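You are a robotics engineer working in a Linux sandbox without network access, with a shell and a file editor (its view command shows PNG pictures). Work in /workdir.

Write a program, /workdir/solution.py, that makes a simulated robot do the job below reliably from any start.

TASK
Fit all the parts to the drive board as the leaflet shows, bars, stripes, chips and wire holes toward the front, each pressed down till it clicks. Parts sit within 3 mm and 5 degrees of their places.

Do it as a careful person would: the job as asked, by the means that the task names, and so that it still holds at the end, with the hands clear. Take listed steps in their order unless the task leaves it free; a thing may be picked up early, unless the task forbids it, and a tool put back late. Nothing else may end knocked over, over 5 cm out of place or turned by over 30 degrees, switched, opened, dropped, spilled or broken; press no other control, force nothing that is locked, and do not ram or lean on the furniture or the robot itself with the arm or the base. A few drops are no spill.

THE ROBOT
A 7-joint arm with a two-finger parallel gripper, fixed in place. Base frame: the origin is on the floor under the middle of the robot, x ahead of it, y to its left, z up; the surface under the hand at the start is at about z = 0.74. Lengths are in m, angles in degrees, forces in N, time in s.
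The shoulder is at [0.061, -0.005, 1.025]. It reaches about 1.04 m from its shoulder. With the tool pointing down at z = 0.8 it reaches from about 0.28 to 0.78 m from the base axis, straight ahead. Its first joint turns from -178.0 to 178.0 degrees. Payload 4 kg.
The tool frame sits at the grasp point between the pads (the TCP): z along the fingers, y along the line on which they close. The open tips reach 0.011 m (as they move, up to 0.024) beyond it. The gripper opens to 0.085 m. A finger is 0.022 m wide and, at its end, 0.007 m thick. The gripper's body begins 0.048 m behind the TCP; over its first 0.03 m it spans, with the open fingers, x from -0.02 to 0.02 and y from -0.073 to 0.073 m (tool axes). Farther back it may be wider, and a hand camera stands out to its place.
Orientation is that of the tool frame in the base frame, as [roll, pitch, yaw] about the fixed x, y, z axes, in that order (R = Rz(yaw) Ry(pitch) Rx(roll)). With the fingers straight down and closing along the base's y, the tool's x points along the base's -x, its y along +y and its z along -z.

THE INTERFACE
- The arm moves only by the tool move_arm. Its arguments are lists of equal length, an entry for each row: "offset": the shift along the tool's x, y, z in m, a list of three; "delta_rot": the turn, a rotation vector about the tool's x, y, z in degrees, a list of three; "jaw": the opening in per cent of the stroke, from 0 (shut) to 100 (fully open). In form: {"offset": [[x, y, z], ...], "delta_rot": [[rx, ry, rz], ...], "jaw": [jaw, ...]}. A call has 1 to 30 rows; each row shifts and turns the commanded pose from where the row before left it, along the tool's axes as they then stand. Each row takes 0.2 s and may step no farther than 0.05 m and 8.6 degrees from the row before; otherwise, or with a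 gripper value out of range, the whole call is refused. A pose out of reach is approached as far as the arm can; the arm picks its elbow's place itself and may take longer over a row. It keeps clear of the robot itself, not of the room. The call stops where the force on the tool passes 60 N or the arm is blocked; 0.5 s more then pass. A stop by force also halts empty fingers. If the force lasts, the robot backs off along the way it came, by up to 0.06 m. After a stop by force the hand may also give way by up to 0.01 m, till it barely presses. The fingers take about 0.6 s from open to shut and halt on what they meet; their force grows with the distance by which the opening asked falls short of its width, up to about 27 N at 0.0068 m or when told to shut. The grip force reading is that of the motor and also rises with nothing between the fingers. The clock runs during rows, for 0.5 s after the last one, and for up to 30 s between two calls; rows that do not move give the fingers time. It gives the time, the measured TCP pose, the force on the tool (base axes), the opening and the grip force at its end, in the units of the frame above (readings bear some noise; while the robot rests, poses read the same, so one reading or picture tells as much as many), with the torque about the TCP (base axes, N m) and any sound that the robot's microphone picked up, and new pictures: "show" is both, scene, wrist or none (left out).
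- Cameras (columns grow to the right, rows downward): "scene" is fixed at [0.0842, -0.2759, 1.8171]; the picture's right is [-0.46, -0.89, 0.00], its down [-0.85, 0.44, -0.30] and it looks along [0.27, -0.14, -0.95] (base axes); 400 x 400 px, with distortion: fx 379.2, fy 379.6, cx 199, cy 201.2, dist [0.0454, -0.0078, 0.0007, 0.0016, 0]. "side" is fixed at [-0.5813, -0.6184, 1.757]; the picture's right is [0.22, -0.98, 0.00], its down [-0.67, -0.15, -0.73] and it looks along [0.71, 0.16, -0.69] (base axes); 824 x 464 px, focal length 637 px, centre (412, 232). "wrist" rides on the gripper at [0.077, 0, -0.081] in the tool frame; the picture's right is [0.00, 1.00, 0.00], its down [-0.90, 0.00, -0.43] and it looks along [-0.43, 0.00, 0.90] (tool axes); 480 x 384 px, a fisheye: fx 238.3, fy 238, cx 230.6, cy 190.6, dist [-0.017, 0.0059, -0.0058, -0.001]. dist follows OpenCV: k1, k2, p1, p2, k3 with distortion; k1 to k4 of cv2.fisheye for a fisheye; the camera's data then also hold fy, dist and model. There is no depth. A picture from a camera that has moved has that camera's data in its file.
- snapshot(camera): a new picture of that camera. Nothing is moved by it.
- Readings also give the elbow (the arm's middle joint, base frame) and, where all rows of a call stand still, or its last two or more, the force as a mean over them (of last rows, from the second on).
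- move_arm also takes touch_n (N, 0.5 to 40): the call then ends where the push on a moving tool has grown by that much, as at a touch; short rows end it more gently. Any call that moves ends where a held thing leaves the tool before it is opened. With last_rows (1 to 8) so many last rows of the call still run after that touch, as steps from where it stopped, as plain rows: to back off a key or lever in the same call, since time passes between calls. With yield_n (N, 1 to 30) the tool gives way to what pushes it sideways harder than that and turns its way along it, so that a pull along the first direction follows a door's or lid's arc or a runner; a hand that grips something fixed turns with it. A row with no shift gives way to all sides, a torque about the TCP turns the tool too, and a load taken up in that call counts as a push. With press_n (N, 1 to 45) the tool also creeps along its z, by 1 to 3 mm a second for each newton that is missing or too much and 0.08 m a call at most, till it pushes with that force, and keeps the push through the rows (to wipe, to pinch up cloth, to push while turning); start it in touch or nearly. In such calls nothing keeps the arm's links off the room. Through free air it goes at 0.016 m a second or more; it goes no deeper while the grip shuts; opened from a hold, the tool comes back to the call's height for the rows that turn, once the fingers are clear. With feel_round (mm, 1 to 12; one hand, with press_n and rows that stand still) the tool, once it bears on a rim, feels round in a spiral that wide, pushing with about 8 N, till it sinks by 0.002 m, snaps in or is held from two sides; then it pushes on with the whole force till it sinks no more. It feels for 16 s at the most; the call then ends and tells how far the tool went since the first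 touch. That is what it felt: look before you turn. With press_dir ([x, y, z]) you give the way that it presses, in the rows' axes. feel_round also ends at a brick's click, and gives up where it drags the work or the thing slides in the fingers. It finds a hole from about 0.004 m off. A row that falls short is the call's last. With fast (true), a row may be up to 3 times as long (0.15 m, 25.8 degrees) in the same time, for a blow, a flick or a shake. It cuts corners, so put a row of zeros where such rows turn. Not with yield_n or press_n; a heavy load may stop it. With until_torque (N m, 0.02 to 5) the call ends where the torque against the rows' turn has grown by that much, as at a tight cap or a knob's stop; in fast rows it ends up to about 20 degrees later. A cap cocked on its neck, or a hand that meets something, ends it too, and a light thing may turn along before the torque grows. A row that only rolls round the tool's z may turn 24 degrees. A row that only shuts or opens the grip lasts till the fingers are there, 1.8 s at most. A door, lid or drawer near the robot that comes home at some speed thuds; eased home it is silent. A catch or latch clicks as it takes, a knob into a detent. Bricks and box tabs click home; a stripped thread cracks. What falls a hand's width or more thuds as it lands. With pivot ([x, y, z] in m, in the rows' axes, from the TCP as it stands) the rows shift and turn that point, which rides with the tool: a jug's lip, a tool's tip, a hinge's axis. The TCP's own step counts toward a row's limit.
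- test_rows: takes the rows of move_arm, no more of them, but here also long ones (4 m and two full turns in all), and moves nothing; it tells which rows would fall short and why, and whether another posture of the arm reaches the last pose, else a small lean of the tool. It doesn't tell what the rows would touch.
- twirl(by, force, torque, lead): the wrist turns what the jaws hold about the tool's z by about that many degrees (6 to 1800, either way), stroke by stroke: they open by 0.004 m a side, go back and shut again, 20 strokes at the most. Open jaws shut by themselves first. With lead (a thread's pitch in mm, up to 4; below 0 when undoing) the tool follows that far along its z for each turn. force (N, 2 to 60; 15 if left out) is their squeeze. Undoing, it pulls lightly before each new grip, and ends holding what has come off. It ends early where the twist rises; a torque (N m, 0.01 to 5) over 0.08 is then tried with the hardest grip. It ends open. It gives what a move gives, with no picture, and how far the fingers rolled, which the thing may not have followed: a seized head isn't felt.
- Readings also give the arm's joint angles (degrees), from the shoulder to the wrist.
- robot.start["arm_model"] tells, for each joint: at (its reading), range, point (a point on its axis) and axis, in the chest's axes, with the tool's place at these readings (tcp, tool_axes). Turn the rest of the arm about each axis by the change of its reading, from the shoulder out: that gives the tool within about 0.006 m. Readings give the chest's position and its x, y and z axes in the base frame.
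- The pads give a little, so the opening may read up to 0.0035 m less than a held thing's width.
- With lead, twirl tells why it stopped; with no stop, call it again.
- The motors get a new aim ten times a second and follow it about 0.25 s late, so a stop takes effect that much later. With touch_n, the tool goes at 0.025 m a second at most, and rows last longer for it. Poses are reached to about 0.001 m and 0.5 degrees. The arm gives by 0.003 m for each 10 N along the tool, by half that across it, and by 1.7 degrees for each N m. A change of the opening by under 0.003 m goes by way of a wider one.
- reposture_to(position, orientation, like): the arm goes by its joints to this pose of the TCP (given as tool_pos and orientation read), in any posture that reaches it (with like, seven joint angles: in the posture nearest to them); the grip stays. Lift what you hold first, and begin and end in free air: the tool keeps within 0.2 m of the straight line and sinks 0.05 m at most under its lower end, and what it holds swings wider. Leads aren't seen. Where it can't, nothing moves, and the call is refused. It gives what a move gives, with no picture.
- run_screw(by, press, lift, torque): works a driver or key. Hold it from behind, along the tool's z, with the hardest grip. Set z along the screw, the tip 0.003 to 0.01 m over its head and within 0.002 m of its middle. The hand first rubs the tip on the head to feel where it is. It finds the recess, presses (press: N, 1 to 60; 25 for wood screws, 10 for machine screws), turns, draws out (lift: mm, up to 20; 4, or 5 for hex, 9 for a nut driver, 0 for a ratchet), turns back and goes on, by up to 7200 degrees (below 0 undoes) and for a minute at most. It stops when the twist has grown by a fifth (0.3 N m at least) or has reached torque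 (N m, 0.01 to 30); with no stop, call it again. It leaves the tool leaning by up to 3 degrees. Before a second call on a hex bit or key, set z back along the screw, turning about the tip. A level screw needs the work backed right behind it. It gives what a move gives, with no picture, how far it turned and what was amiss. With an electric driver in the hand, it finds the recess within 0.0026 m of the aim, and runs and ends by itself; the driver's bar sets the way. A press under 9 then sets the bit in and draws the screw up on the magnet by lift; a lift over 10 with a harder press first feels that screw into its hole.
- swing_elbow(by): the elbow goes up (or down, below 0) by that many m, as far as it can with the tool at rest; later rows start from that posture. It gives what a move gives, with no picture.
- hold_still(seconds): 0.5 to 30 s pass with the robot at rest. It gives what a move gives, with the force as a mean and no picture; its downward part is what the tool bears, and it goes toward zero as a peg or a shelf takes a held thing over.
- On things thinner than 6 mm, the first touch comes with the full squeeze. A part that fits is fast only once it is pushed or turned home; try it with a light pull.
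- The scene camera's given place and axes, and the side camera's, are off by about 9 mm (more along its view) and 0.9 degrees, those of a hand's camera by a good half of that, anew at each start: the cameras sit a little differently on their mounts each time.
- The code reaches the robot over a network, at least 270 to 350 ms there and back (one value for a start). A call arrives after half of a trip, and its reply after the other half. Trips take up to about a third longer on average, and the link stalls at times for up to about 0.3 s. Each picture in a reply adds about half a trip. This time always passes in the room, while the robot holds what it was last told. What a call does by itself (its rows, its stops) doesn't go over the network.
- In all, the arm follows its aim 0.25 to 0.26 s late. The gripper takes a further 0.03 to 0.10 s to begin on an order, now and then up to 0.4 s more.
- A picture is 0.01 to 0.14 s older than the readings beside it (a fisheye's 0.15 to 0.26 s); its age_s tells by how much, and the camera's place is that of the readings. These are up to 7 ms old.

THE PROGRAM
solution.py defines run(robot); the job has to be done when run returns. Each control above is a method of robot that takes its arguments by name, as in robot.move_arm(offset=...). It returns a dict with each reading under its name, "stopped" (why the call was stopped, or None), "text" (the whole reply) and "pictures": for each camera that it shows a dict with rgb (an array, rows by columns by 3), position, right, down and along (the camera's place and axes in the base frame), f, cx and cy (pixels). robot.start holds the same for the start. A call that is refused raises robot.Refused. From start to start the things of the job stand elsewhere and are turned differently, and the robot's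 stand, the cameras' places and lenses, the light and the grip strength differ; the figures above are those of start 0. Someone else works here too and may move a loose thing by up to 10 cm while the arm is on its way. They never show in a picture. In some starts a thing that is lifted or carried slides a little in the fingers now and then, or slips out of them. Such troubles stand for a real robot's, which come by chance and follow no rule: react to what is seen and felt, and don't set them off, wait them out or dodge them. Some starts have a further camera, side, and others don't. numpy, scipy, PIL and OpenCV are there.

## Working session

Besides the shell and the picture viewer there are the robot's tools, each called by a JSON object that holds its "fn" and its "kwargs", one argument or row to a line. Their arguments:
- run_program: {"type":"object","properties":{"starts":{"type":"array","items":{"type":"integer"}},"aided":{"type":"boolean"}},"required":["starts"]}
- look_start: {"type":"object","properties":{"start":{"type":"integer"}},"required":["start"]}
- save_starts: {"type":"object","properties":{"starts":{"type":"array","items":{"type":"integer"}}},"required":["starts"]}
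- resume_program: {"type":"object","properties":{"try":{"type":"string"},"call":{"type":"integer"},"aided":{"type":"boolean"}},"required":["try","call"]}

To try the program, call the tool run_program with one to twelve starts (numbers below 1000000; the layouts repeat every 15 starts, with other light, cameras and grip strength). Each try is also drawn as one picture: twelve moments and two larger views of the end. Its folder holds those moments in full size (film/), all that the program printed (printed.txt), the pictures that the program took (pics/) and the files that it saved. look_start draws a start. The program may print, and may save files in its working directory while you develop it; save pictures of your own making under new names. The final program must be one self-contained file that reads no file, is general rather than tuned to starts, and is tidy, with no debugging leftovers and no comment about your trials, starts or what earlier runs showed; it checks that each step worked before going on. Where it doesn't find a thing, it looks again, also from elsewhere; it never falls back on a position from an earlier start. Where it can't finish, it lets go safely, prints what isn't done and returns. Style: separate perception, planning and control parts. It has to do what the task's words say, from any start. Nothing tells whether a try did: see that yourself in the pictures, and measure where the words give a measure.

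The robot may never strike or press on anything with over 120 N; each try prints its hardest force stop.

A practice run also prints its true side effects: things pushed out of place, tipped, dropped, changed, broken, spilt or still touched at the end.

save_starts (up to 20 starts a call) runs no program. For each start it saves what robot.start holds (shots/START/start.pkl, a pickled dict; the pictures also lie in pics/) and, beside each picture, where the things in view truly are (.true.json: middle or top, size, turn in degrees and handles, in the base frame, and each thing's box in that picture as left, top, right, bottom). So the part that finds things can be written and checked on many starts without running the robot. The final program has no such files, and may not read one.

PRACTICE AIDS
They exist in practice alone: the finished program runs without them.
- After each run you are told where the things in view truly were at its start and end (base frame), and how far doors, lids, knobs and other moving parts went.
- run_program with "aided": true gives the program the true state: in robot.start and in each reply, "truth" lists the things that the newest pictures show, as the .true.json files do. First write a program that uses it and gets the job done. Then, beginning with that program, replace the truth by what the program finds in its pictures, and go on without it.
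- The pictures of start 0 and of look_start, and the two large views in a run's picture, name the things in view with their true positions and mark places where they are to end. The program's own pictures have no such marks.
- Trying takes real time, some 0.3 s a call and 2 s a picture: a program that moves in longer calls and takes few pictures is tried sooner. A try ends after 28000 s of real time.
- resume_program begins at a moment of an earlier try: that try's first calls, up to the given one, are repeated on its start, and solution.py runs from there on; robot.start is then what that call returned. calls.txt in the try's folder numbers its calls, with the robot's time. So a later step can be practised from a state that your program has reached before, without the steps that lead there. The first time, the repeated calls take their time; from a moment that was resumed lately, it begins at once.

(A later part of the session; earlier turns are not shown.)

```bash
cd /workdir; cat dev/src/50_parts.py
```

```text
# =============================================================================
# Perception: the parts
# =============================================================================

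SIGHTS = sphere_points(400).astype(np.float32)
CUBE_TURNS = Rotation.create_group("O").as_matrix()
EVIDENCE_CAP = 3.0


def ripple(rgb, pixel):
    """How strongly each pixel, which is so large on the thing, lies in a field of fine stripes."""
    scale = 1.6 * MM / pixel
    level = np.float32(tone(rgb)[..., 0])
    energy = cv2.GaussianBlur(np.abs(level - cv2.GaussianBlur(level, (0, 0), scale)), (0, 0), 1.1 * scale)
    disc = cv2.getStructuringElement(cv2.MORPH_ELLIPSE, (int(7 * scale) | 1,) * 2)
    return np.clip(3 * np.log(cv2.morphologyEx(energy, cv2.MORPH_OPEN, disc) / 0.05 + 1e-6), -1.5, EVIDENCE_CAP)


def evidence(rgb, expected, materials, pixel):
    """For each material, a picture of how strongly the colours speak for it against what is expected there."""
    density = densities()[tone_bin(rgb)]
    behind = 0.4 * density[..., MATERIALS.index("anything")]
    for index in np.unique(expected):
        behind += cv2.GaussianBlur(np.float32(expected == index), (0, 0), 0.9) * density[..., index]
    own = np.moveaxis(density[..., [MATERIALS.index(name) for name in materials]], -1, 0)
    pictures = np.clip(np.log((own + 0.05) / behind), -EVIDENCE_CAP, EVIDENCE_CAP)
    if "ribs" in materials:
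        plain = cv2.blur(np.float32(expected <= MATERIALS.index("foam")), (5, 5))
        stripes = ripple(rgb, pixel)
        pictures[materials.index("ribs")] += np.minimum(stripes, stripes * (0.3 + 0.7 * plain))
        pictures[materials.index("ribs")] /= 1.5
    return pictures


class Patch:
    """The part of a view round a point, with the depth of known things and the evidence for materials."""

    def __init__(self, view, centre, half, things, materials):
        self.eye, distance = view.eye, np.linalg.norm(centre - view.eye)
        along = unit(centre - view.eye)
        right = unit(np.cross(view.pose[:3, 1], along))
        self.axes = np.stack([right, np.cross(along, right), along], 1)
        self.focal = view.focal[0]
        self.middle = int(np.ceil(half / distance * self.focal))
        self.size = 2 * self.middle + 1
        u, v = np.meshgrid(*[(np.arange(self.size) - self.middle) / self.focal] * 2)
        rays = unit(np.stack([u, v, np.ones(u.shape)], -1)) @ self.axes.T
        pixels = view.project(self.eye + rays)
        depth, expected = (each.reshape(u.shape) for each in first_hits(self.eye, rays.reshape(-1, 3), things + view.hand))
        depth = depth * (rays @ along)
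        near = cv2.dilate(np.uint8(depth < 0.7 * distance), np.ones((5, 5))) > 0
        self.depth = np.where(view.contains(pixels) & ~near, depth, 0).astype(np.float32)
        self.rgb = view.sample(pixels) * view.gain
        self.evidence = evidence(self.rgb, expected, materials, distance / self.focal).reshape(-1, self.size).astype(np.float32)


@functools.lru_cache
def surface_samples(shape, spacing):
    """Points about the shape's middle, their materials, and each one's area as seen from each of SIGHTS."""
    points, normals, areas, materials = shape.surface(spacing)
    facing = np.maximum(SIGHTS @ normals.T, 0)
    facing[shape.blocks(points[None] + normals * 0.2 * MM, SIGHTS[:, None])] = 0
    return np.float32(points - shape.middle), np.float32(materials), np.float32(facing * areas)


def colour_scores(shape, patches, rotations, middles, spacing):
    """For poses of the shape: the summed evidence of the pixels that it covers, and their number."""
    points, materials, areas = surface_samples(shape, spacing)
    scores, counts = np.zeros((2, len(rotations)))
    for patch in patches:
        turned = np.float32(patch.axes.T @ rotations)
        offsets = np.float32((middles - patch.eye) @ patch.axes)
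        x, y, z = ((turned[:, axis] @ points.T + offsets[:, axis, None]) for axis in range(3))
        scale = np.float32(patch.focal) / z
        column, row = x * scale + patch.middle, np.clip(y * scale + patch.middle, 0, patch.size - 1)
        sight = np.argmin(np.einsum("nij,ni->nj", turned, offsets) @ SIGHTS.T, 1)
        weight = areas[sight] * scale * scale * (z < cv2.remap(patch.depth, column, row, cv2.INTER_NEAREST) + 2 * MM)
        value = cv2.remap(patch.evidence, column, row + materials * patch.size, cv2.INTER_LINEAR)
        scores += np.einsum("np,np->n", weight, value)
        counts += weight.sum(1)
    return scores, counts


def distinct(rotations, scores, count, angle):
    """The indices of the best rotations that are at least an angle apart."""
    kept, free = [], np.ones(len(scores), bool)
    flat = rotations.reshape(-1, 9)
    while free.any() and len(kept) < count:
        kept.append(np.argmax(np.where(free, scores, -np.inf)))
        free &= flat @ flat[kept[-1]] < 1 + 2 * np.cos(np.radians(angle))
    return kept


def climb(score, rotations, middles, shifts, radius, children=12):
    """Improves each pose by random steps that shrink through the given sizes."""
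    random = np.random.default_rng(0)
    count = len(rotations)
    for shift in shifts:
        steps = random.normal(size=(count, children, 6)) * shift * (random.random((count, children, 6)) < 0.6)
        steps[:, 0] = 0
        tried = Rotation.from_rotvec(steps[..., 3:].reshape(-1, 3) * 1.5 / radius).as_matrix()
        tried = tried @ np.repeat(rotations, children, 0), (middles[:, None] + steps[..., :3]).reshape(-1, 3)
        scores = score(*tried)
        best = scores.reshape(count, children).argmax(1) + np.arange(count) * children
        rotations, middles = tried[0][best], tried[1][best]
    return rotations, middles, scores[best]


@functools.lru_cache
def trial_rotations():
    """Each face up at each heading, and an even spread of all other rotations."""
    faces = [np.eye(3), turn(X, 90), turn(X, -90), turn(Y, 90), turn(Y, -90), turn(X, 180)]
    faces += [turn(np.cross(up, Z), angle_between(up, Z)) for up in sphere_points(70)]
    return np.array([turn(Z, yaw) @ face for face in faces for yaw in range(0, 360, 20)])


def ground_misfit(shape, terrain, rotations, middles):
    """How far each pose floats over the terrain or is sunk in it."""
    points = np.vstack([shape.corners - shape.middle, surface_samples(shape, shape.radius / 2)[0]])
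    poses = np.tile(np.eye(4), (len(middles), 1, 1))
    poses[:, :3, :3], poses[:, :3, 3] = rotations, middles
    return np.maximum(np.maximum(terrain.lowest(poses, points, 2), -terrain.lowest(poses, points, -2)), 0)


def pose_scores(shape, patches, terrain, fineness, rotations, middles):
    """The colours' evidence for poses, less for those that don't rest on the terrain."""
    scores, counts = colour_scores(shape, patches, rotations, middles, shape.radius / fineness)
    if terrain is None:
        return scores
    return scores - 0.1 * counts * np.clip(ground_misfit(shape, terrain, rotations, middles) / MM - 1, 0, 8)


def search_pose(kind, patches, terrain, guess):
    """Likely poses of a part whose middle is near a guess, the best first."""
    shape = kind.shape
    coarse, fine = (functools.partial(pose_scores, shape, patches, terrain, fineness) for fineness in (5, 11))
    rotations = trial_rotations()
    hub = kind.hub - shape.middle
    rotations, middles, scores = climb(coarse, rotations, guess - rotations @ hub / 2, [3 * MM], shape.radius, 4)
    for count, shifts in ((150, (3, 2.5, 2)), (40, (2, 1.5, 1.5, 1, 1))):
        kept = distinct(rotations, scores, count, 15)
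        rotations, middles, scores = climb(coarse, rotations[kept], middles[kept], np.multiply(shifts, MM), shape.radius)
    best = scores.argmax()
    twins = rotations[best] @ (turns(Z, np.arange(0, 360, 15)) if kind is CAN else CUBE_TURNS)
    rotations = np.vstack([rotations, twins])
    middles = np.vstack([middles, middles[best] + rotations[best] @ hub - twins @ hub])
    rotations, middles, scores = climb(coarse, rotations, middles, [1.0 * MM, 0.7 * MM], shape.radius)
    kept = distinct(rotations, fine(rotations, middles), 8, 20)
    shifts = np.geomspace(1.0, 0.25, 8) * MM
    rotations, middles, scores = climb(fine, rotations[kept], middles[kept], shifts, shape.radius)
    return [frame(rotations[i], middles[i] - rotations[i] @ shape.middle) for i in distinct(rotations, scores, 8, 15)]


def best_views(views, point, things, count):
    """The nearest views that show the point, from directions that differ."""
    cloud = point + 0.012 * sphere_points(14) * (1, 1, 0.3) + 0.005 * Z
    merit = np.array([view.shows(cloud, things).mean() ** 2 / np.linalg.norm(view.eye - point) ** 2 for view in views])
    sights = unit([view.eye - point for view in views])
    chosen = []
    while merit.max() > 2 and len(chosen) < count:
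        chosen.append(merit.argmax())
        merit = merit * np.clip(np.linalg.norm(sights - sights[chosen[-1]], axis=1) / 0.5, 0, 1)
    return [views[index] for index in chosen]


def mark_evidence(shape, pose, views, things):
    """Over how many pixels of their borders the black and white marks show their contrast."""
    total = 0.0
    for view in views:
        index, _ = visible_edges(view, shape, pose, things)
        index = index[shape.contrasts[shape.edges[5][index]] != 0]
        if len(index):
            points, _, outward, cap, _, number = (column[index] for column in shape.edges)
            outward = np.where(np.abs(np.sum(outward * shape.marks[number], 1))[:, None] > 0.5, cap, outward)
            pixels = view.project(carry(pose, points + np.multiply.outer([-1.2 * MM, 1.2 * MM], outward)))
            inside, outside = tone(view.sample(pixels))[..., 0]
            width = np.linalg.norm(pixels[0] - pixels[1], axis=1)
            total += np.minimum(width, 4) @ (np.tanh((outside - inside) / 0.25) * shape.contrasts[number] - 0.25)
    return total * shape.spacing / (2.5 * MM)


@dataclass(eq=False)
class Sighting:
    """A part's pose with its evidence, the colours' and edges' agreement (up to 1) and its lead over twins."""
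    kind: Kind
    pose: np.ndarray
    score: float
    colour: float
    edges: float
    flat: bool = False
    sure_of_top: float = np.inf
    sure_of_front: float = np.inf

    @property
    def credible(self):
        return self.colour > 0.15 and self.edges > 0.35

    @property
    def clear(self):
        return self.colour > 0.35 and self.edges > 0.6

    @property
    def certain(self):
        return self.clear and min(self.sure_of_top, self.sure_of_front) > 300

    def holds(self, point):
        """Whether a point lies in the part or close by."""
        local = carry(inverse(self.pose), point)
        return (np.abs(local - self.kind.shape.middle) < (self.kind.shape.high - self.kind.shape.low) / 2 + 3 * MM).all()

    @property
    def middle(self):
        return carry(self.pose, self.kind.shape.middle)


def judge(kind, pose, views, patches, things, terrain):
    """Weighs the evidence of colours, edges and marks for a pose."""
    shape = kind.shape
    placed = pose[None, :3, :3], carry(pose, shape.middle)[None]
    colour, count = np.ravel(colour_scores(shape, patches, *placed, shape.radius / 20))
    found = [match_edges(view, shape, pose, 1.5, visible_edges(view, shape, pose, things)) for view in views]
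    edges = sum(np.sum((each.strength * np.exp(-(each.offset / each.pixel) ** 2) - 0.35) * shape.spacing / each.pixel)
                for each in found)
    score = pose_scores(shape, patches, terrain, 20, *placed)[0] + 4 * edges + 6 * mark_evidence(shape, pose, views, things)
    return Sighting(kind, pose, score, colour / (EVIDENCE_CAP * count + 30), edge_share(found))


LOOSELY = (0.002,) * 3 + (0.1,) * 3


def settled(kind, pose, terrain):
    """The nearest pose in which the part rests flat on the terrain."""
    up = max((up for up, _ in kind.rests), key=lambda up: pose[2, :3] @ up)
    rotation = aligning(pose[:3, :3] @ up, Z) @ pose[:3, :3]
    pose = frame(rotation, carry(pose, kind.hub) - rotation @ kind.hub)
    return shifted(pose, -Z * terrain.clearance(carry(pose, kind.shape.corners), -3).min())


def refine(kind, pose, flat, views, patches, things, terrain):
    """The sighting after a fit to the edges, either flat on the terrain or free."""
    if flat:
        pose = fit_edges(views, kind.shape, settled(kind, pose, terrain), ON_BENCH, (3.5, 2.5, 2), things)[0]
    spread = (0.002, 0.002, 0.0001, 1e-5, 1e-5, 0.1) if flat else LOOSELY
    pose = fit_edges(views, kind.shape, pose, spread, (1.5,) if flat else (2.5, 2, 1.5, 1.5), things)[0]
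    sighting = judge(kind, pose, views, patches, things, terrain)
    sighting.flat = flat
    sighting.score += flat * 0.04 * abs(sighting.score)
    return sighting


def best_of(kind, poses, *context):
    """The best sighting from first guesses of the pose, each tried flat and free, and from its twins."""
    def refined(poses):
        return max((refine(kind, pose, flat, *context) for pose in poses for flat in (True, False)),
                   key=lambda each: each.score)

    best = refined(poses)
    twins = sorted((judge(kind, pose, *context) for pose in kind.twins(best.pose)), key=lambda each: -each.score)
    if not np.allclose(twins[0].pose, best.pose):
        best = refined([twins[0].pose])
    for twin in twins[1:]:
        lead = twins[0].score - twin.score
        if twin.pose[:3, 2] @ twins[0].pose[:3, 2] < 0.9:
            best.sure_of_top = min(best.sure_of_top, lead)
        elif twin.pose[:3, 0] @ twins[0].pose[:3, 0] < 0.9:
            best.sure_of_front = min(best.sure_of_front, lead)
    return best


def fit_part(kind, views, guess, things, terrain, expected=None):
    """The best sighting of a part near a place; the search is spared if it lies clearly as expected."""
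    if not views:
        return None
    patches = [Patch(view, guess, kind.shape.radius + 0.015, things, kind.shape.materials) for view in views]
    context = views, patches, things, terrain
    poses = [] if expected is None else [expected]
    if poses:
        sighting = best_of(kind, poses, *context)
        if sighting.clear:
            return sighting
    return best_of(kind, poses + search_pose(kind, patches, terrain, guess)[:5], *context)


def agreement(kind, pose, view, things):
    """How well one view shows the part at about this pose."""
    patches = [Patch(view, carry(pose, kind.shape.middle), kind.shape.radius + 0.005, things, kind.shape.materials)]
    pose = fit_edges([view], kind.shape, pose, (0.001,) * 3 + (0.03,) * 3, (3, 2), things)[0]
    return judge(kind, pose, [view], patches, things, None)


def locate_held(view, kind, expected, things):
    """The sighting of a part between the fingers, which may have slid or turned on the pads."""
    shape, axes = kind.shape, view.tool[:3, :3]
    middle = carry(expected, shape.middle)
    patches = [Patch(view, middle, shape.radius + 0.02, things, shape.materials)]
    along, deep, angles = (each.ravel() for each in np.meshgrid(*[np.arange(-15, 15.1, 1.5) * MM] * 2, range(-42, 43, 6)))
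    rotations = turns(axes[:, 1], angles) @ expected[:3, :3]
    middles = middle + np.outer(along, axes[:, 0]) + np.outer(deep, axes[:, 2])
    scores, counts = colour_scores(shape, patches, rotations, middles, shape.radius / 9)
    best = np.argmax(scores - counts.mean() * (np.hypot(along, deep) / 0.05 + np.abs(angles) / 200))
    slid = frame(rotations[best], middles[best] - rotations[best] @ shape.middle)
    kept, moved = (
        judge(kind, fit_edges([view], shape, pose, (give, 0.5 * MM, give, 0.01, swing, 0.01), reaches, things, axes)[0],
              [view], patches, things, None)
        for pose, give, swing, reaches in ((expected, 0.4 * MM, 0.02, (3, 2, 1.5)), (slid, 3 * MM, 0.1, (4, 3, 2, 1.5))))
    trace('held', *[(int(s.score), round(s.colour, 2), round(s.edges, 2), offset(s.pose, expected, axes, shape.middle)) for s in (kept, moved)])  # DEV
    return moved if moved.score > kept.score + 0.12 * abs(kept.score) else kept


def colour_spots(views, things, terrain, materials):
    """For each material, the places where the views agree on a blot of it, the clearest first."""
    ground = carry(terrain.board, plane_grid(0.58, 0.35, 0.005))
    rise = -terrain.clearance(ground, -6)
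    points = ground + np.add.outer([0.006, 0.014, 0.024], rise)[..., None] * Z
    points = points.reshape(-1, *ground.shape[1:])
    sums, weights = np.zeros((len(materials), *points.shape[:2])), np.full(points.shape[:2], 8.0)
    for view in views:
        pixels = np.stack(np.meshgrid(*[np.arange(0, size, 2) for size in view.rgb.shape[1::-1]]), -1)
        rays = view.rays(pixels).reshape(-1, 3)
        depth, expected = (each.reshape(pixels.shape[:2]) for each in first_hits(view.eye, rays, things + view.hand))
        depth = cv2.erode(np.float32(depth * view.contains(pixels, 4)), np.ones((3, 3)))
        at, distance = view.project(points) / 2, np.linalg.norm(points - view.eye, axis=-1)
        weight = view.contains(2 * at) * (view.sample(at, depth, cv2.INTER_NEAREST) > distance - 0.004) / distance ** 2
        weights += weight
        for total, blots in zip(sums, evidence(view.rgb[::2, ::2] * view.gain, expected, materials, 2.4 * MM)):
            total += weight * view.sample(at, cv2.GaussianBlur(blots, (0, 0), 1.7), cv2.INTER_LINEAR)
    spots = {}
    for material, total in zip(materials, sums):
        clear = (total / weights).reshape(-1, *rise.shape) * (rise < 0.06)
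        level, clear = clear.argmax(0), clear.max(0)
        rows, columns = np.nonzero((clear == ndimage.maximum_filter(clear, 7)) & (clear > 0.1))
        spots[material] = [points.reshape(-1, *ground.shape)[level[row, column], row, column]
                           for _, row, column in sorted(zip(-clear[rows, columns], rows, columns))]
    return spots


SEARCH_ORDER = ["yellow", "green", "purple", "navy", "blue", "maroon", "orange", "red", "copper", "brown",
                "beige", "black", "ribs"]


def find_parts(kinds, views, things, terrain):
    """Sightings of as many of the kinds as the views show, the most telling colours first."""
    spots = colour_spots(views, things, terrain, sorted({kind.material for kind in kinds}))
    found = []
    for material in sorted(spots, key=SEARCH_ORDER.index):
        wanted = [kind for kind in kinds if kind.material == material]
        known = things + [(each.kind.shape, each.pose) for each in found]
        places = [spot for spot in spots[material] if not any(each.holds(spot) for each in found)]
        fits = []
        for place in places[:len(wanted) + 3]:
            near = best_views(views, place, known, 4)
            if not any(each.holds(place) for each, _ in fits if each.colour > 0.55 and each.edges > 0.7):
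                worth = 1 / (8 + sum(np.linalg.norm(view.eye - place) ** -2 for view in near))
                sightings = [fit_part(kind, near, place, known, terrain) for kind in dict.fromkeys(wanted)]
                fits += [(each, each.score * each.edges * worth) for each in sightings if each and each.credible]
        for sighting, _ in sorted(fits, key=lambda fit: -fit[1]):
            if sighting.kind in wanted and not any(each.holds(sighting.middle) for each in found):
                wanted.remove(sighting.kind)
                found.append(sighting)
    return found
```

```bash
cd /workdir; cat dev/src/70_grasps.py dev/src/75_routes.py dev/src/80_arm.py
```

```text
# =============================================================================
# Planning: grasps and regrasps
# =============================================================================

PAD_HALF = 11 * MM
STEEPEST_LEAN = 62
ROOM = [(6 * MM, 3, 0.0), (4 * MM, 2, 0.4), (2.5 * MM, 2, 0.9), (2 * MM, 1, 2.0)]  # gap, margin (mm), cost
REGRASP_COST, PINCH_COST = 3.0, 3.0


@functools.lru_cache(256)
def hand_points(opening):
    """Points on the fingers, on the rest of the gripper, and on the camera and the wrist."""
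    solids = hand_shape(opening).solids
    slim = [solids[index] for index in (0, 1, 2, 7)]
    fingers, gripper = Shape(slim, spacing=4), Shape([solid for solid in solids if solid not in slim], spacing=14)
    return [np.float32(np.vstack(points)) for points in (
        (fingers.corners, fingers.edges[0]), (gripper.corners, gripper.edges[0]), (WRIST.corners, WRIST.edges[0]))]


def contact(points, areas, pads):
    """For pads (side, depth) that close along -y: where each meets the points; the patch's area, middle and radius."""
    outside = np.maximum(np.abs(points[:, 0] - pads[:, :1]) - PAD_HALF, points[:, 2] - pads[:, 1:])
    level = np.where(outside < 1.5 * MM, points[:, 1], -1).max(1)
    under = (outside < -0.7 * MM) & (points[:, 2] - pads[:, 1:] > -0.035) & (points[:, 1] > level[:, None] - 0.4 * MM)
    weights = under * areas
    area = weights.sum(1) + 1e-12
    middle = weights @ points[:, ::2] / area[:, None]
    spread = weights @ np.sum(points[:, ::2] ** 2, 1) / area - np.sum(middle ** 2, 1)
    return level, area, middle, np.sqrt(np.maximum(spread, 1e-12))


@functools.lru_cache
def skin(shape):
    """Close points on the shape's faces, with their normals and areas."""
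    return shape.surface(1.1 * MM)[:3]


class Grasps:
    """Ways of holding a kind of part: tool poses in its frame, with widths and weaknesses.

    Each comes with its lever: how strongly a push along the pins would twist the part in
    the fingers. Rough grasps may pinch edges and pins; they only serve to shift a part.
    """

    PADS = np.array(list(itertools.product(range(-16, 17, 4), np.arange(-12, 16, 1.5)))) * MM

    def __init__(self, kind, directions, rough=False):
        self.kind, self.rough = kind, rough
        rows = [row for closing, approach in directions
                for row in self.along(np.stack([np.cross(closing, approach), closing, approach], 1))]
        self.poses, self.widths, self.weaknesses, self.levers = map(np.array, zip(*rows))
        self.families = np.unique(self.poses[:, :3, :3].round(3) + 0.0, axis=0, return_inverse=True)[1].ravel()

    def along(self, axes):
        """The useful grasps with the tool's axes as given, and with the tool turned half round."""
        points, normals, areas = skin(self.kind.shape)
        points, facing, sides = (points - self.kind.hub) @ axes, normals @ axes[:, 1], []
        for side in (1, -1):
            near = side * facing > 0.3
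            bearing = areas * (self.rough | (side * facing > 0.98))
            sides.append(contact(points[near] * (1, side, 1), bearing[near], self.PADS))
        level, area, middle, radius = map(np.array, zip(*sides))
        skew, off_centre = np.linalg.norm([middle[0] - middle[1], middle.mean(0)], axis=-1)
        if self.rough:
            radius = radius.max(0) + MM
            weakness = 3 * MM / radius + 3 * MM ** 2 / area.min(0) + (skew / (radius + 0.2 * level.sum(0))) ** 2
            weakness += 0.2 * (off_centre / radius) ** 2
        else:
            radius = radius.min(0)
            weakness = 4 * MM / radius + 25 * MM ** 2 / area.min(0) + (skew ** 2 + 0.1 * off_centre ** 2) / radius ** 2
        weakness += np.abs(self.PADS[:, 0]) / 0.06
        deepest = np.where(weakness < 7, weakness, np.inf).reshape(9, -1)
        better = deepest < np.minimum.accumulate(np.c_[np.full(9, np.inf), deepest[:, :-1]], 1) - 0.05
        rows = []
        for index in np.flatnonzero(better):
            (side, depth), width = self.PADS[index], level[:, index].sum()
            origin = self.kind.hub + axes @ (side, level[0, index] - width / 2, depth - finger_reach(width))
            centre = self.kind.hub + axes[:, ::2] @ middle[:, index].mean(0)
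            lever = abs(centre @ np.cross(axes[:, 1], Z)) / radius[index]
            rows += [(frame(axes * flip, origin), round(width, 3), weakness[index], lever) for flip in (1, (-1, -1, 1))]
        return rows


@functools.lru_cache
def firm_grasps(kind):
    """Grasps across two flat faces."""
    axes = turns(Z, np.arange(0, 180, 15)) @ X if kind is CAN else (X, Y)
    return Grasps(kind, [(closing, approach) for closing in axes for approach in turns(closing, np.arange(0, 360, 7.5)) @ Z])


def rough_grasps(part):
    """Level pinches from all sides of the part as it lies."""
    back = part.pose[:3, :3].T
    return Grasps(part.kind, [(back @ closing, back @ approach) for closing in turns(Z, np.arange(0, 180, 7.5)) @ X
                              for approach in turns(closing, np.arange(-60, 61, 15)) @ -Z], rough=True)


def fingers_fit(terrain, tools, width, gap, margin):
    """Whether the fingers have room to come along the tool's axis with a gap to the part, and to close."""
    closed, opened = hand_points(width)[0], hand_points(round(width + 2 * gap, 3))[0]
    fits = np.ones(len(tools), bool)
    for points in (closed[:16], closed, opened, opened - 0.012 * Z):
        fits[fits] = terrain.lowest(tools[fits], points, margin) > 0.9 * MM
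    return fits


def grasp_costs(grasps, pose, terrain, kinematics):
    """What each grasp costs with the part at the pose (infinity: impossible), and the gap to open by."""
    costs, gaps = np.full(len(grasps.poses), np.inf), np.zeros(len(grasps.poses))
    _, skew, down = (pose[2, :3] @ grasps.poses[:, :3, :3]).T
    lean = np.degrees(np.arccos(np.clip(-down, -1, 1)))
    index = np.flatnonzero((lean < STEEPEST_LEAN) & (np.abs(skew) < 0.8))
    _, first, family = np.unique(grasps.families[index], return_index=True, return_inverse=True)
    strain = np.full(len(costs), np.inf)
    strain[index] = kinematics.strains(pose @ grasps.poses[index[first]])[family]
    for width in np.unique(grasps.widths[index]):
        index = np.flatnonzero(np.isfinite(strain) & (grasps.widths == width))
        _, gripper, wrist = hand_points(round(width + 2 * ROOM[0][0], 3))
        for gap, margin, cost in ROOM:
            tools = pose @ grasps.poses[index]
            fits = fingers_fit(terrain, tools, width, gap, margin)
            clear = fits.copy()
            clear[clear] = terrain.lowest(tools[clear], wrist, 14) > 8 * MM
            clear[clear] = terrain.lowest(tools[clear], gripper, 6) > 5 * MM
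            costs[index[clear]], gaps[index[clear]] = cost, gap
            index = index[~fits]
    return costs + 0.6 * strain + 0.7 * (lean / 60) ** 2 + 3 * skew ** 2, gaps


@dataclass
class Transfer:
    """One move of a part: the grasp (the tool in the part's frame), where it goes, and the gaps at both ends."""
    part: Sighting
    grasp: np.ndarray
    width: float
    rough: bool
    goal: np.ndarray
    final: bool
    pick_gap: float
    drop_gap: float
    cost: float


def seat_poses(scene, seat):
    pose = scene.board @ seat.pose
    return [pose, pose @ frame(turn(Z, 180))] if seat.kind.symmetric else [pose]


def free_spot(scene, terrain, kinematics):
    """A place on the bare bench with room round it and within easy reach."""
    grid = carry(scene.board, plane_grid(*MAP_HALF, MAP_CELL))
    room = ndimage.distance_transform_edt(terrain.clearance(grid, 3) > -MM) * MAP_CELL
    merit = np.minimum(room, 0.11) - 0.25 * np.abs(np.linalg.norm((grid - kinematics.shoulder)[..., :2], axis=-1) - 0.47)
    return grid[np.unravel_index(np.where(scene.bare, merit, -np.inf).argmax(), merit.shape)]


def perches(part, scene, terrain, kinematics, turned_over):
    """Poses in which the part can be put down to take it anew: as it lies, or also on its other sides."""
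    kind = part.kind
    spot = free_spot(scene, terrain, kinematics)
    rotations = [part.pose[:3, :3]]
    if turned_over:
        rotations += [aligning(up, Z) for up, tipping in kind.rests if (tipping > 10 or up @ X > 0.99) and up @ Z > -0.5]
    poses = [settled(kind, frame(rotation, spot - rotation @ kind.hub), terrain) for rotation in rotations]
    poses = [pose for number, pose in enumerate(poses) if not number or pose[2, :3] @ poses[0][2, :3] < 0.999]
    if kind is CAN and turned_over:
        pockets = [carry(scene.trays[side], np.array([x, y, TRAY_TOP]) * MM) for side in scene.trays
                   for x, y, *size in TRAY_POCKETS[side] if 16 < min(size) and max(size) < 20]
        ring = 0.018 * turns(Z, np.arange(0, 360, 30)) @ X
        poses += [frame(None, pocket) for pocket in pockets if terrain.clearance(pocket + ring, 4).min() > -MM]
    return [nudged(pose, np.radians([0, 0, 0, 0, 0, yaw]), carry(pose, kind.hub))
            for pose in poses for yaw in range(0, 360, 30)]


class Planner:
    """Finds the first move of the cheapest way to bring a part to its seat."""

    def __init__(self, scene, kinematics, part, seat, failed=()):
        self.scene, self.kinematics, self.part, self.failed = scene, kinematics, part, failed
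        self.terrain = scene.terrain(without=[part])
        self.grasps = firm_grasps(part.kind)
        self.seats = seat_poses(scene, seat)
        costs, self.seat_gaps = self.table(self.grasps, self.seats)
        lean = np.arccos(np.clip(-self.grasps.poses[:, 2, 2], -1, 1))
        self.seat_costs = costs + 0.5 * self.grasps.levers ** 2 + lean ** 2

    def table(self, grasps, poses):
        """The costs and the gaps, with a row for each pose of the part and a column for each grasp."""
        return np.array([grasp_costs(grasps, pose, self.terrain, self.kinematics) for pose in poses]).swapaxes(0, 1)

    def cheapest(self, grasps, goals, costs, gaps, final):
        picks, pick_gaps = grasp_costs(grasps, self.part.pose, self.terrain, self.kinematics)
        for tool in self.failed:
            picks += 2 * (np.einsum("nij,ij->n", (self.part.pose @ grasps.poses)[:, :3, :3], tool[:3, :3]) > 2.9)
        totals = picks + grasps.weaknesses + costs
        goal, index = np.unravel_index(totals.argmin(), totals.shape)
        return Transfer(self.part, grasps.poses[index], grasps.widths[index], grasps.rough, goals[goal], final,
                        pick_gaps[index], gaps[goal, index], totals[goal, index])

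    def direct(self):
        return self.cheapest(self.grasps, self.seats, self.seat_costs, self.seat_gaps, True)

    def by_perch(self):
        goals = perches(self.part, self.scene, self.terrain, self.kinematics, turned_over=True)
        places, gaps = self.table(self.grasps, goals)
        ahead = self.seat_costs.min(0)
        for _ in range(3):
            self.onward = REGRASP_COST + (places + self.grasps.weaknesses + ahead).min(1, keepdims=True)
            ahead = np.minimum(ahead, (places + self.onward).min(0))
        return self.cheapest(self.grasps, goals, places + self.onward, gaps, False)

    def by_pinch(self):
        grasps = rough_grasps(self.part)
        goals = perches(self.part, self.scene, self.terrain, self.kinematics, turned_over=False)
        places, gaps = self.table(grasps, goals)
        return self.cheapest(grasps, goals, places + self.onward[:len(goals)] + PINCH_COST, gaps, False)

    def aside(self):
        """The best transfer to the free spot, wherever the part is to go later."""
        self.onward = np.zeros((12, 1))
        goals = perches(self.part, self.scene, self.terrain, self.kinematics, turned_over=False)
        transfer = self.cheapest(self.grasps, goals, *self.table(self.grasps, goals), False)
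        return transfer if transfer.cost < PINCH_COST + 4 else min(transfer, self.by_pinch(), key=lambda each: each.cost)

    def best(self):
        """The best transfer; its cost is infinite if there is none."""
        transfer = self.direct()
        if transfer.cost > REGRASP_COST + 3:
            transfer = min(transfer, self.by_perch(), key=lambda each: each.cost)
            if transfer.cost > self.onward.min() + PINCH_COST + 2:
                transfer = min(transfer, self.by_pinch(), key=lambda each: each.cost)
        return transfer


def obstacle(scene, kinematics, part, seat):
    """The loose part that is best moved to get at this part or at its seat, or None."""
    places = np.array([part.middle, (scene.board @ seat.pose)[:3, 3]])
    others = {other: np.linalg.norm(places - other.middle, axis=1).min() for other in scene.loose if other is not part}
    movable = [other for other in sorted(others, key=others.get)[:4]
               if others[other] < 0.13 and np.isfinite(Planner(scene, kinematics, other, seat).aside().cost)]
    for other in movable:
        without = dataclasses.replace(scene, loose=[each for each in scene.loose if each is not other])
        if np.isfinite(Planner(without, kinematics, part, seat).best().cost):
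            return other
    return movable[0] if movable else None


def way_down(scene, kinematics, part, grip, width):
    """The transfer that puts a held part on the free spot with the least trouble."""
    terrain = scene.terrain()
    goals = np.array(perches(part, scene, terrain, kinematics, turned_over=True))
    tools = goals @ inverse(grip)
    lack = [np.maximum(MM - terrain.lowest(tools, points, 5), 0) for points in hand_points(round(width, 3))]
    costs = np.minimum(kinematics.strains(tools), 50) + sum(lack) / MM + 3 * (1 + tools[:, 2, 2])
    return Transfer(part, inverse(grip), width, True, goals[costs.argmin()], False, 0, ROOM[0][0], costs.min())


# =============================================================================
# Planning: routes and viewpoints
# =============================================================================

HEADROOM = 0.018


def raised(path, terrain, points):
    """The path lifted, without dips, till the points that ride with the tool pass well over the terrain."""
    heights = ndimage.maximum_filter1d(path[:, 2, 3] + np.maximum(HEADROOM - terrain.lowest(path, points, 20), 0), 5)
    path = path.copy()
    path[:, 2, 3] = np.minimum(np.maximum.accumulate(heights), np.maximum.accumulate(heights[::-1])[::-1])
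    return path[::2]


def routes(kinematics, start, joints, goal, terrain, points):
    """Paths that rise, cross over and come down to the goal, the easiest first."""
    twist = kinematics.twist(joints, kinematics.posture(goal, joints))
    paths = [raised(kinematics.arc(start, goal, twist, inward), terrain, points) for inward in (0, 0.08, 0.18)]
    paths.sort(key=lambda path: 0.005 * len(path) + path[:, 2, 3].max() + 0.3 * np.isinf(kinematics.strains(path)).mean())
    return [[path[0], *path, path[-1], goal] for path in paths]


def viewpoints(kinematics, camera, point, distance, things, terrain, tool, earlier):
    """Tool poses from which the hand camera looks at a point, the best first.

    Sights that differ from those of the earlier views are preferred.
    """
    outward = heading(point - kinematics.shoulder)
    rotations = [pointing_down(outward + side, pitch) for side in range(-150, 151, 30) for pitch in range(-20, 61, 10)]
    poses = np.array([frame(rotation, point - rotation @ (camera[:3, 3] + distance * farther * camera[:3, 2]))
                      for farther in (1, 1.25, 1.6, 2) for rotation in rotations])
    eyes = (poses @ camera)[:, :3, 3]
    sights = unit(eyes - point)
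    costs = 0.5 * kinematics.strains(poses) + 2.5 * np.log(np.linalg.norm(eyes - point, axis=1) / distance)
    costs += [apart(pose, tool)[1] / 150 for pose in poses] + 1.5 * np.abs(sights[:, 2] - (0.8 if earlier else 0.93))
    costs[terrain.lowest(poses, np.vstack(hand_points(STROKE)), 20) < HEADROOM] = np.inf
    for view in earlier:
        costs += 3 * np.maximum(0.9 - np.linalg.norm(sights - unit(view.eye - point), axis=1), 0)
    cloud = point + 0.012 * sphere_points(8) * (1, 1, 0.3)
    hidden = [shape.blocks(carry(inverse(pose), cloud), sights[:, None] @ pose[:3, :3]) for shape, pose in things]
    costs += 4 * np.any(hidden, 0).mean(1)
    return [poses[index] for index in np.argsort(costs)[:6] if np.isfinite(costs[index])]


# =============================================================================
# Control: the arm
# =============================================================================

class Arm:
    """The robot's controls in terms of poses in the base frame."""

    def __init__(self, robot):
        self.robot = robot
        self.kinematics = Kinematics(robot.start)
        self.jaw = STROKE
        self.sounds = []
        self.note(robot.start)
        self.aim = self.pose

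    def note(self, reply):
        self.reply = reply
        self.pose = frame(Rotation.from_euler("xyz", reply["orientation"], degrees=True).as_matrix(),
                          reply["tool_pos"])
        self.joints = np.array(reply["joint angles"])
        self.opening = max(reply["grip_width"], 0.0)
        self.force = np.array(reply.get("mean force", reply["force"]))
        self.stopped = reply["stopped"]
        self.lost_load = "left the" in (self.stopped or "")
        self.sounds += [line for line in reply["text"].splitlines() if line.startswith("heard")]

    def rows(self, path, step, swing=8.0):
        """Rows that lead the commanded pose through the poses of the path."""
        offsets, rotations, pose = [], [], self.aim
        for goal in path:
            distance, angle = apart(pose, goal)
            count = int(max(distance / step, angle / swing)) + 1
            for following in [between(pose, goal, (row + 1) / count) for row in range(count)]:
                change = inverse(pose) @ following
                offsets.append(change[:3, 3].tolist())
                rotations.append(rotvec(change[:3, :3]).tolist())
                pose = following
        return offsets, rotations

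    def move(self, *path, step=0.04, rest=0, show=None, **options):
        """Moves through the poses and rests for some rows; False if the arm was stopped."""
        offsets, rotations = (rows + [[0, 0, 0]] * rest for rows in self.rows(path, step))
        for first in range(0, len(offsets), 30):
            chunk = slice(first, first + 30)
            if show and first + 30 >= len(offsets):
                options["show"] = show
            self.note(self.robot.move_arm(offset=offsets[chunk], delta_rot=rotations[chunk],
                                          jaw=[100 * self.jaw / STROKE] * len(offsets[chunk]), **options))
            if self.stopped:
                self.aim = self.pose
                return False
        self.aim = path[-1] if path else self.aim
        return True

    def press(self, newtons, **options):
        """Pushes straight down with a force."""
        self.move(rest=3, press_n=newtons, press_dir=(-self.aim[2, :3]).tolist(), **options)
        self.aim = self.pose

    def can_follow(self, path):
        offsets, rotations = self.rows(path[:-1:1 + len(path) // 25] + path[-1:], step=1.0, swing=90.0)
        try:
            reply = self.robot.test_rows(offset=offsets, delta_rot=rotations, jaw=[100] * len(offsets))
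        except self.robot.Refused:
            return False
        self.tested = reply["text"]  # DEV
        return "would fall short" not in reply

    def set_jaw(self, opening):
        self.jaw = float(np.clip(opening, 0, STROKE))
        self.move(rest=3)

    def swing(self, pose, like):
        """Goes to the pose by the joints; False if that was refused or stopped."""
        angles = Rotation.from_matrix(pose[:3, :3]).as_euler("xyz", degrees=True)
        try:
            self.note(self.robot.reposture_to(position=pose[:3, 3].tolist(), orientation=angles.tolist(),
                                              like=like.tolist()))
        except self.robot.Refused as refusal:
            self.stopped = str(refusal)
            return False
        self.aim = self.pose if self.stopped else pose
        return not self.stopped

    def look(self):
        """A picture from the hand, taken at rest."""
        self.move(rest=1, show="wrist")
        return View(self.reply["pictures"]["wrist"], self.pose, self.opening)
```

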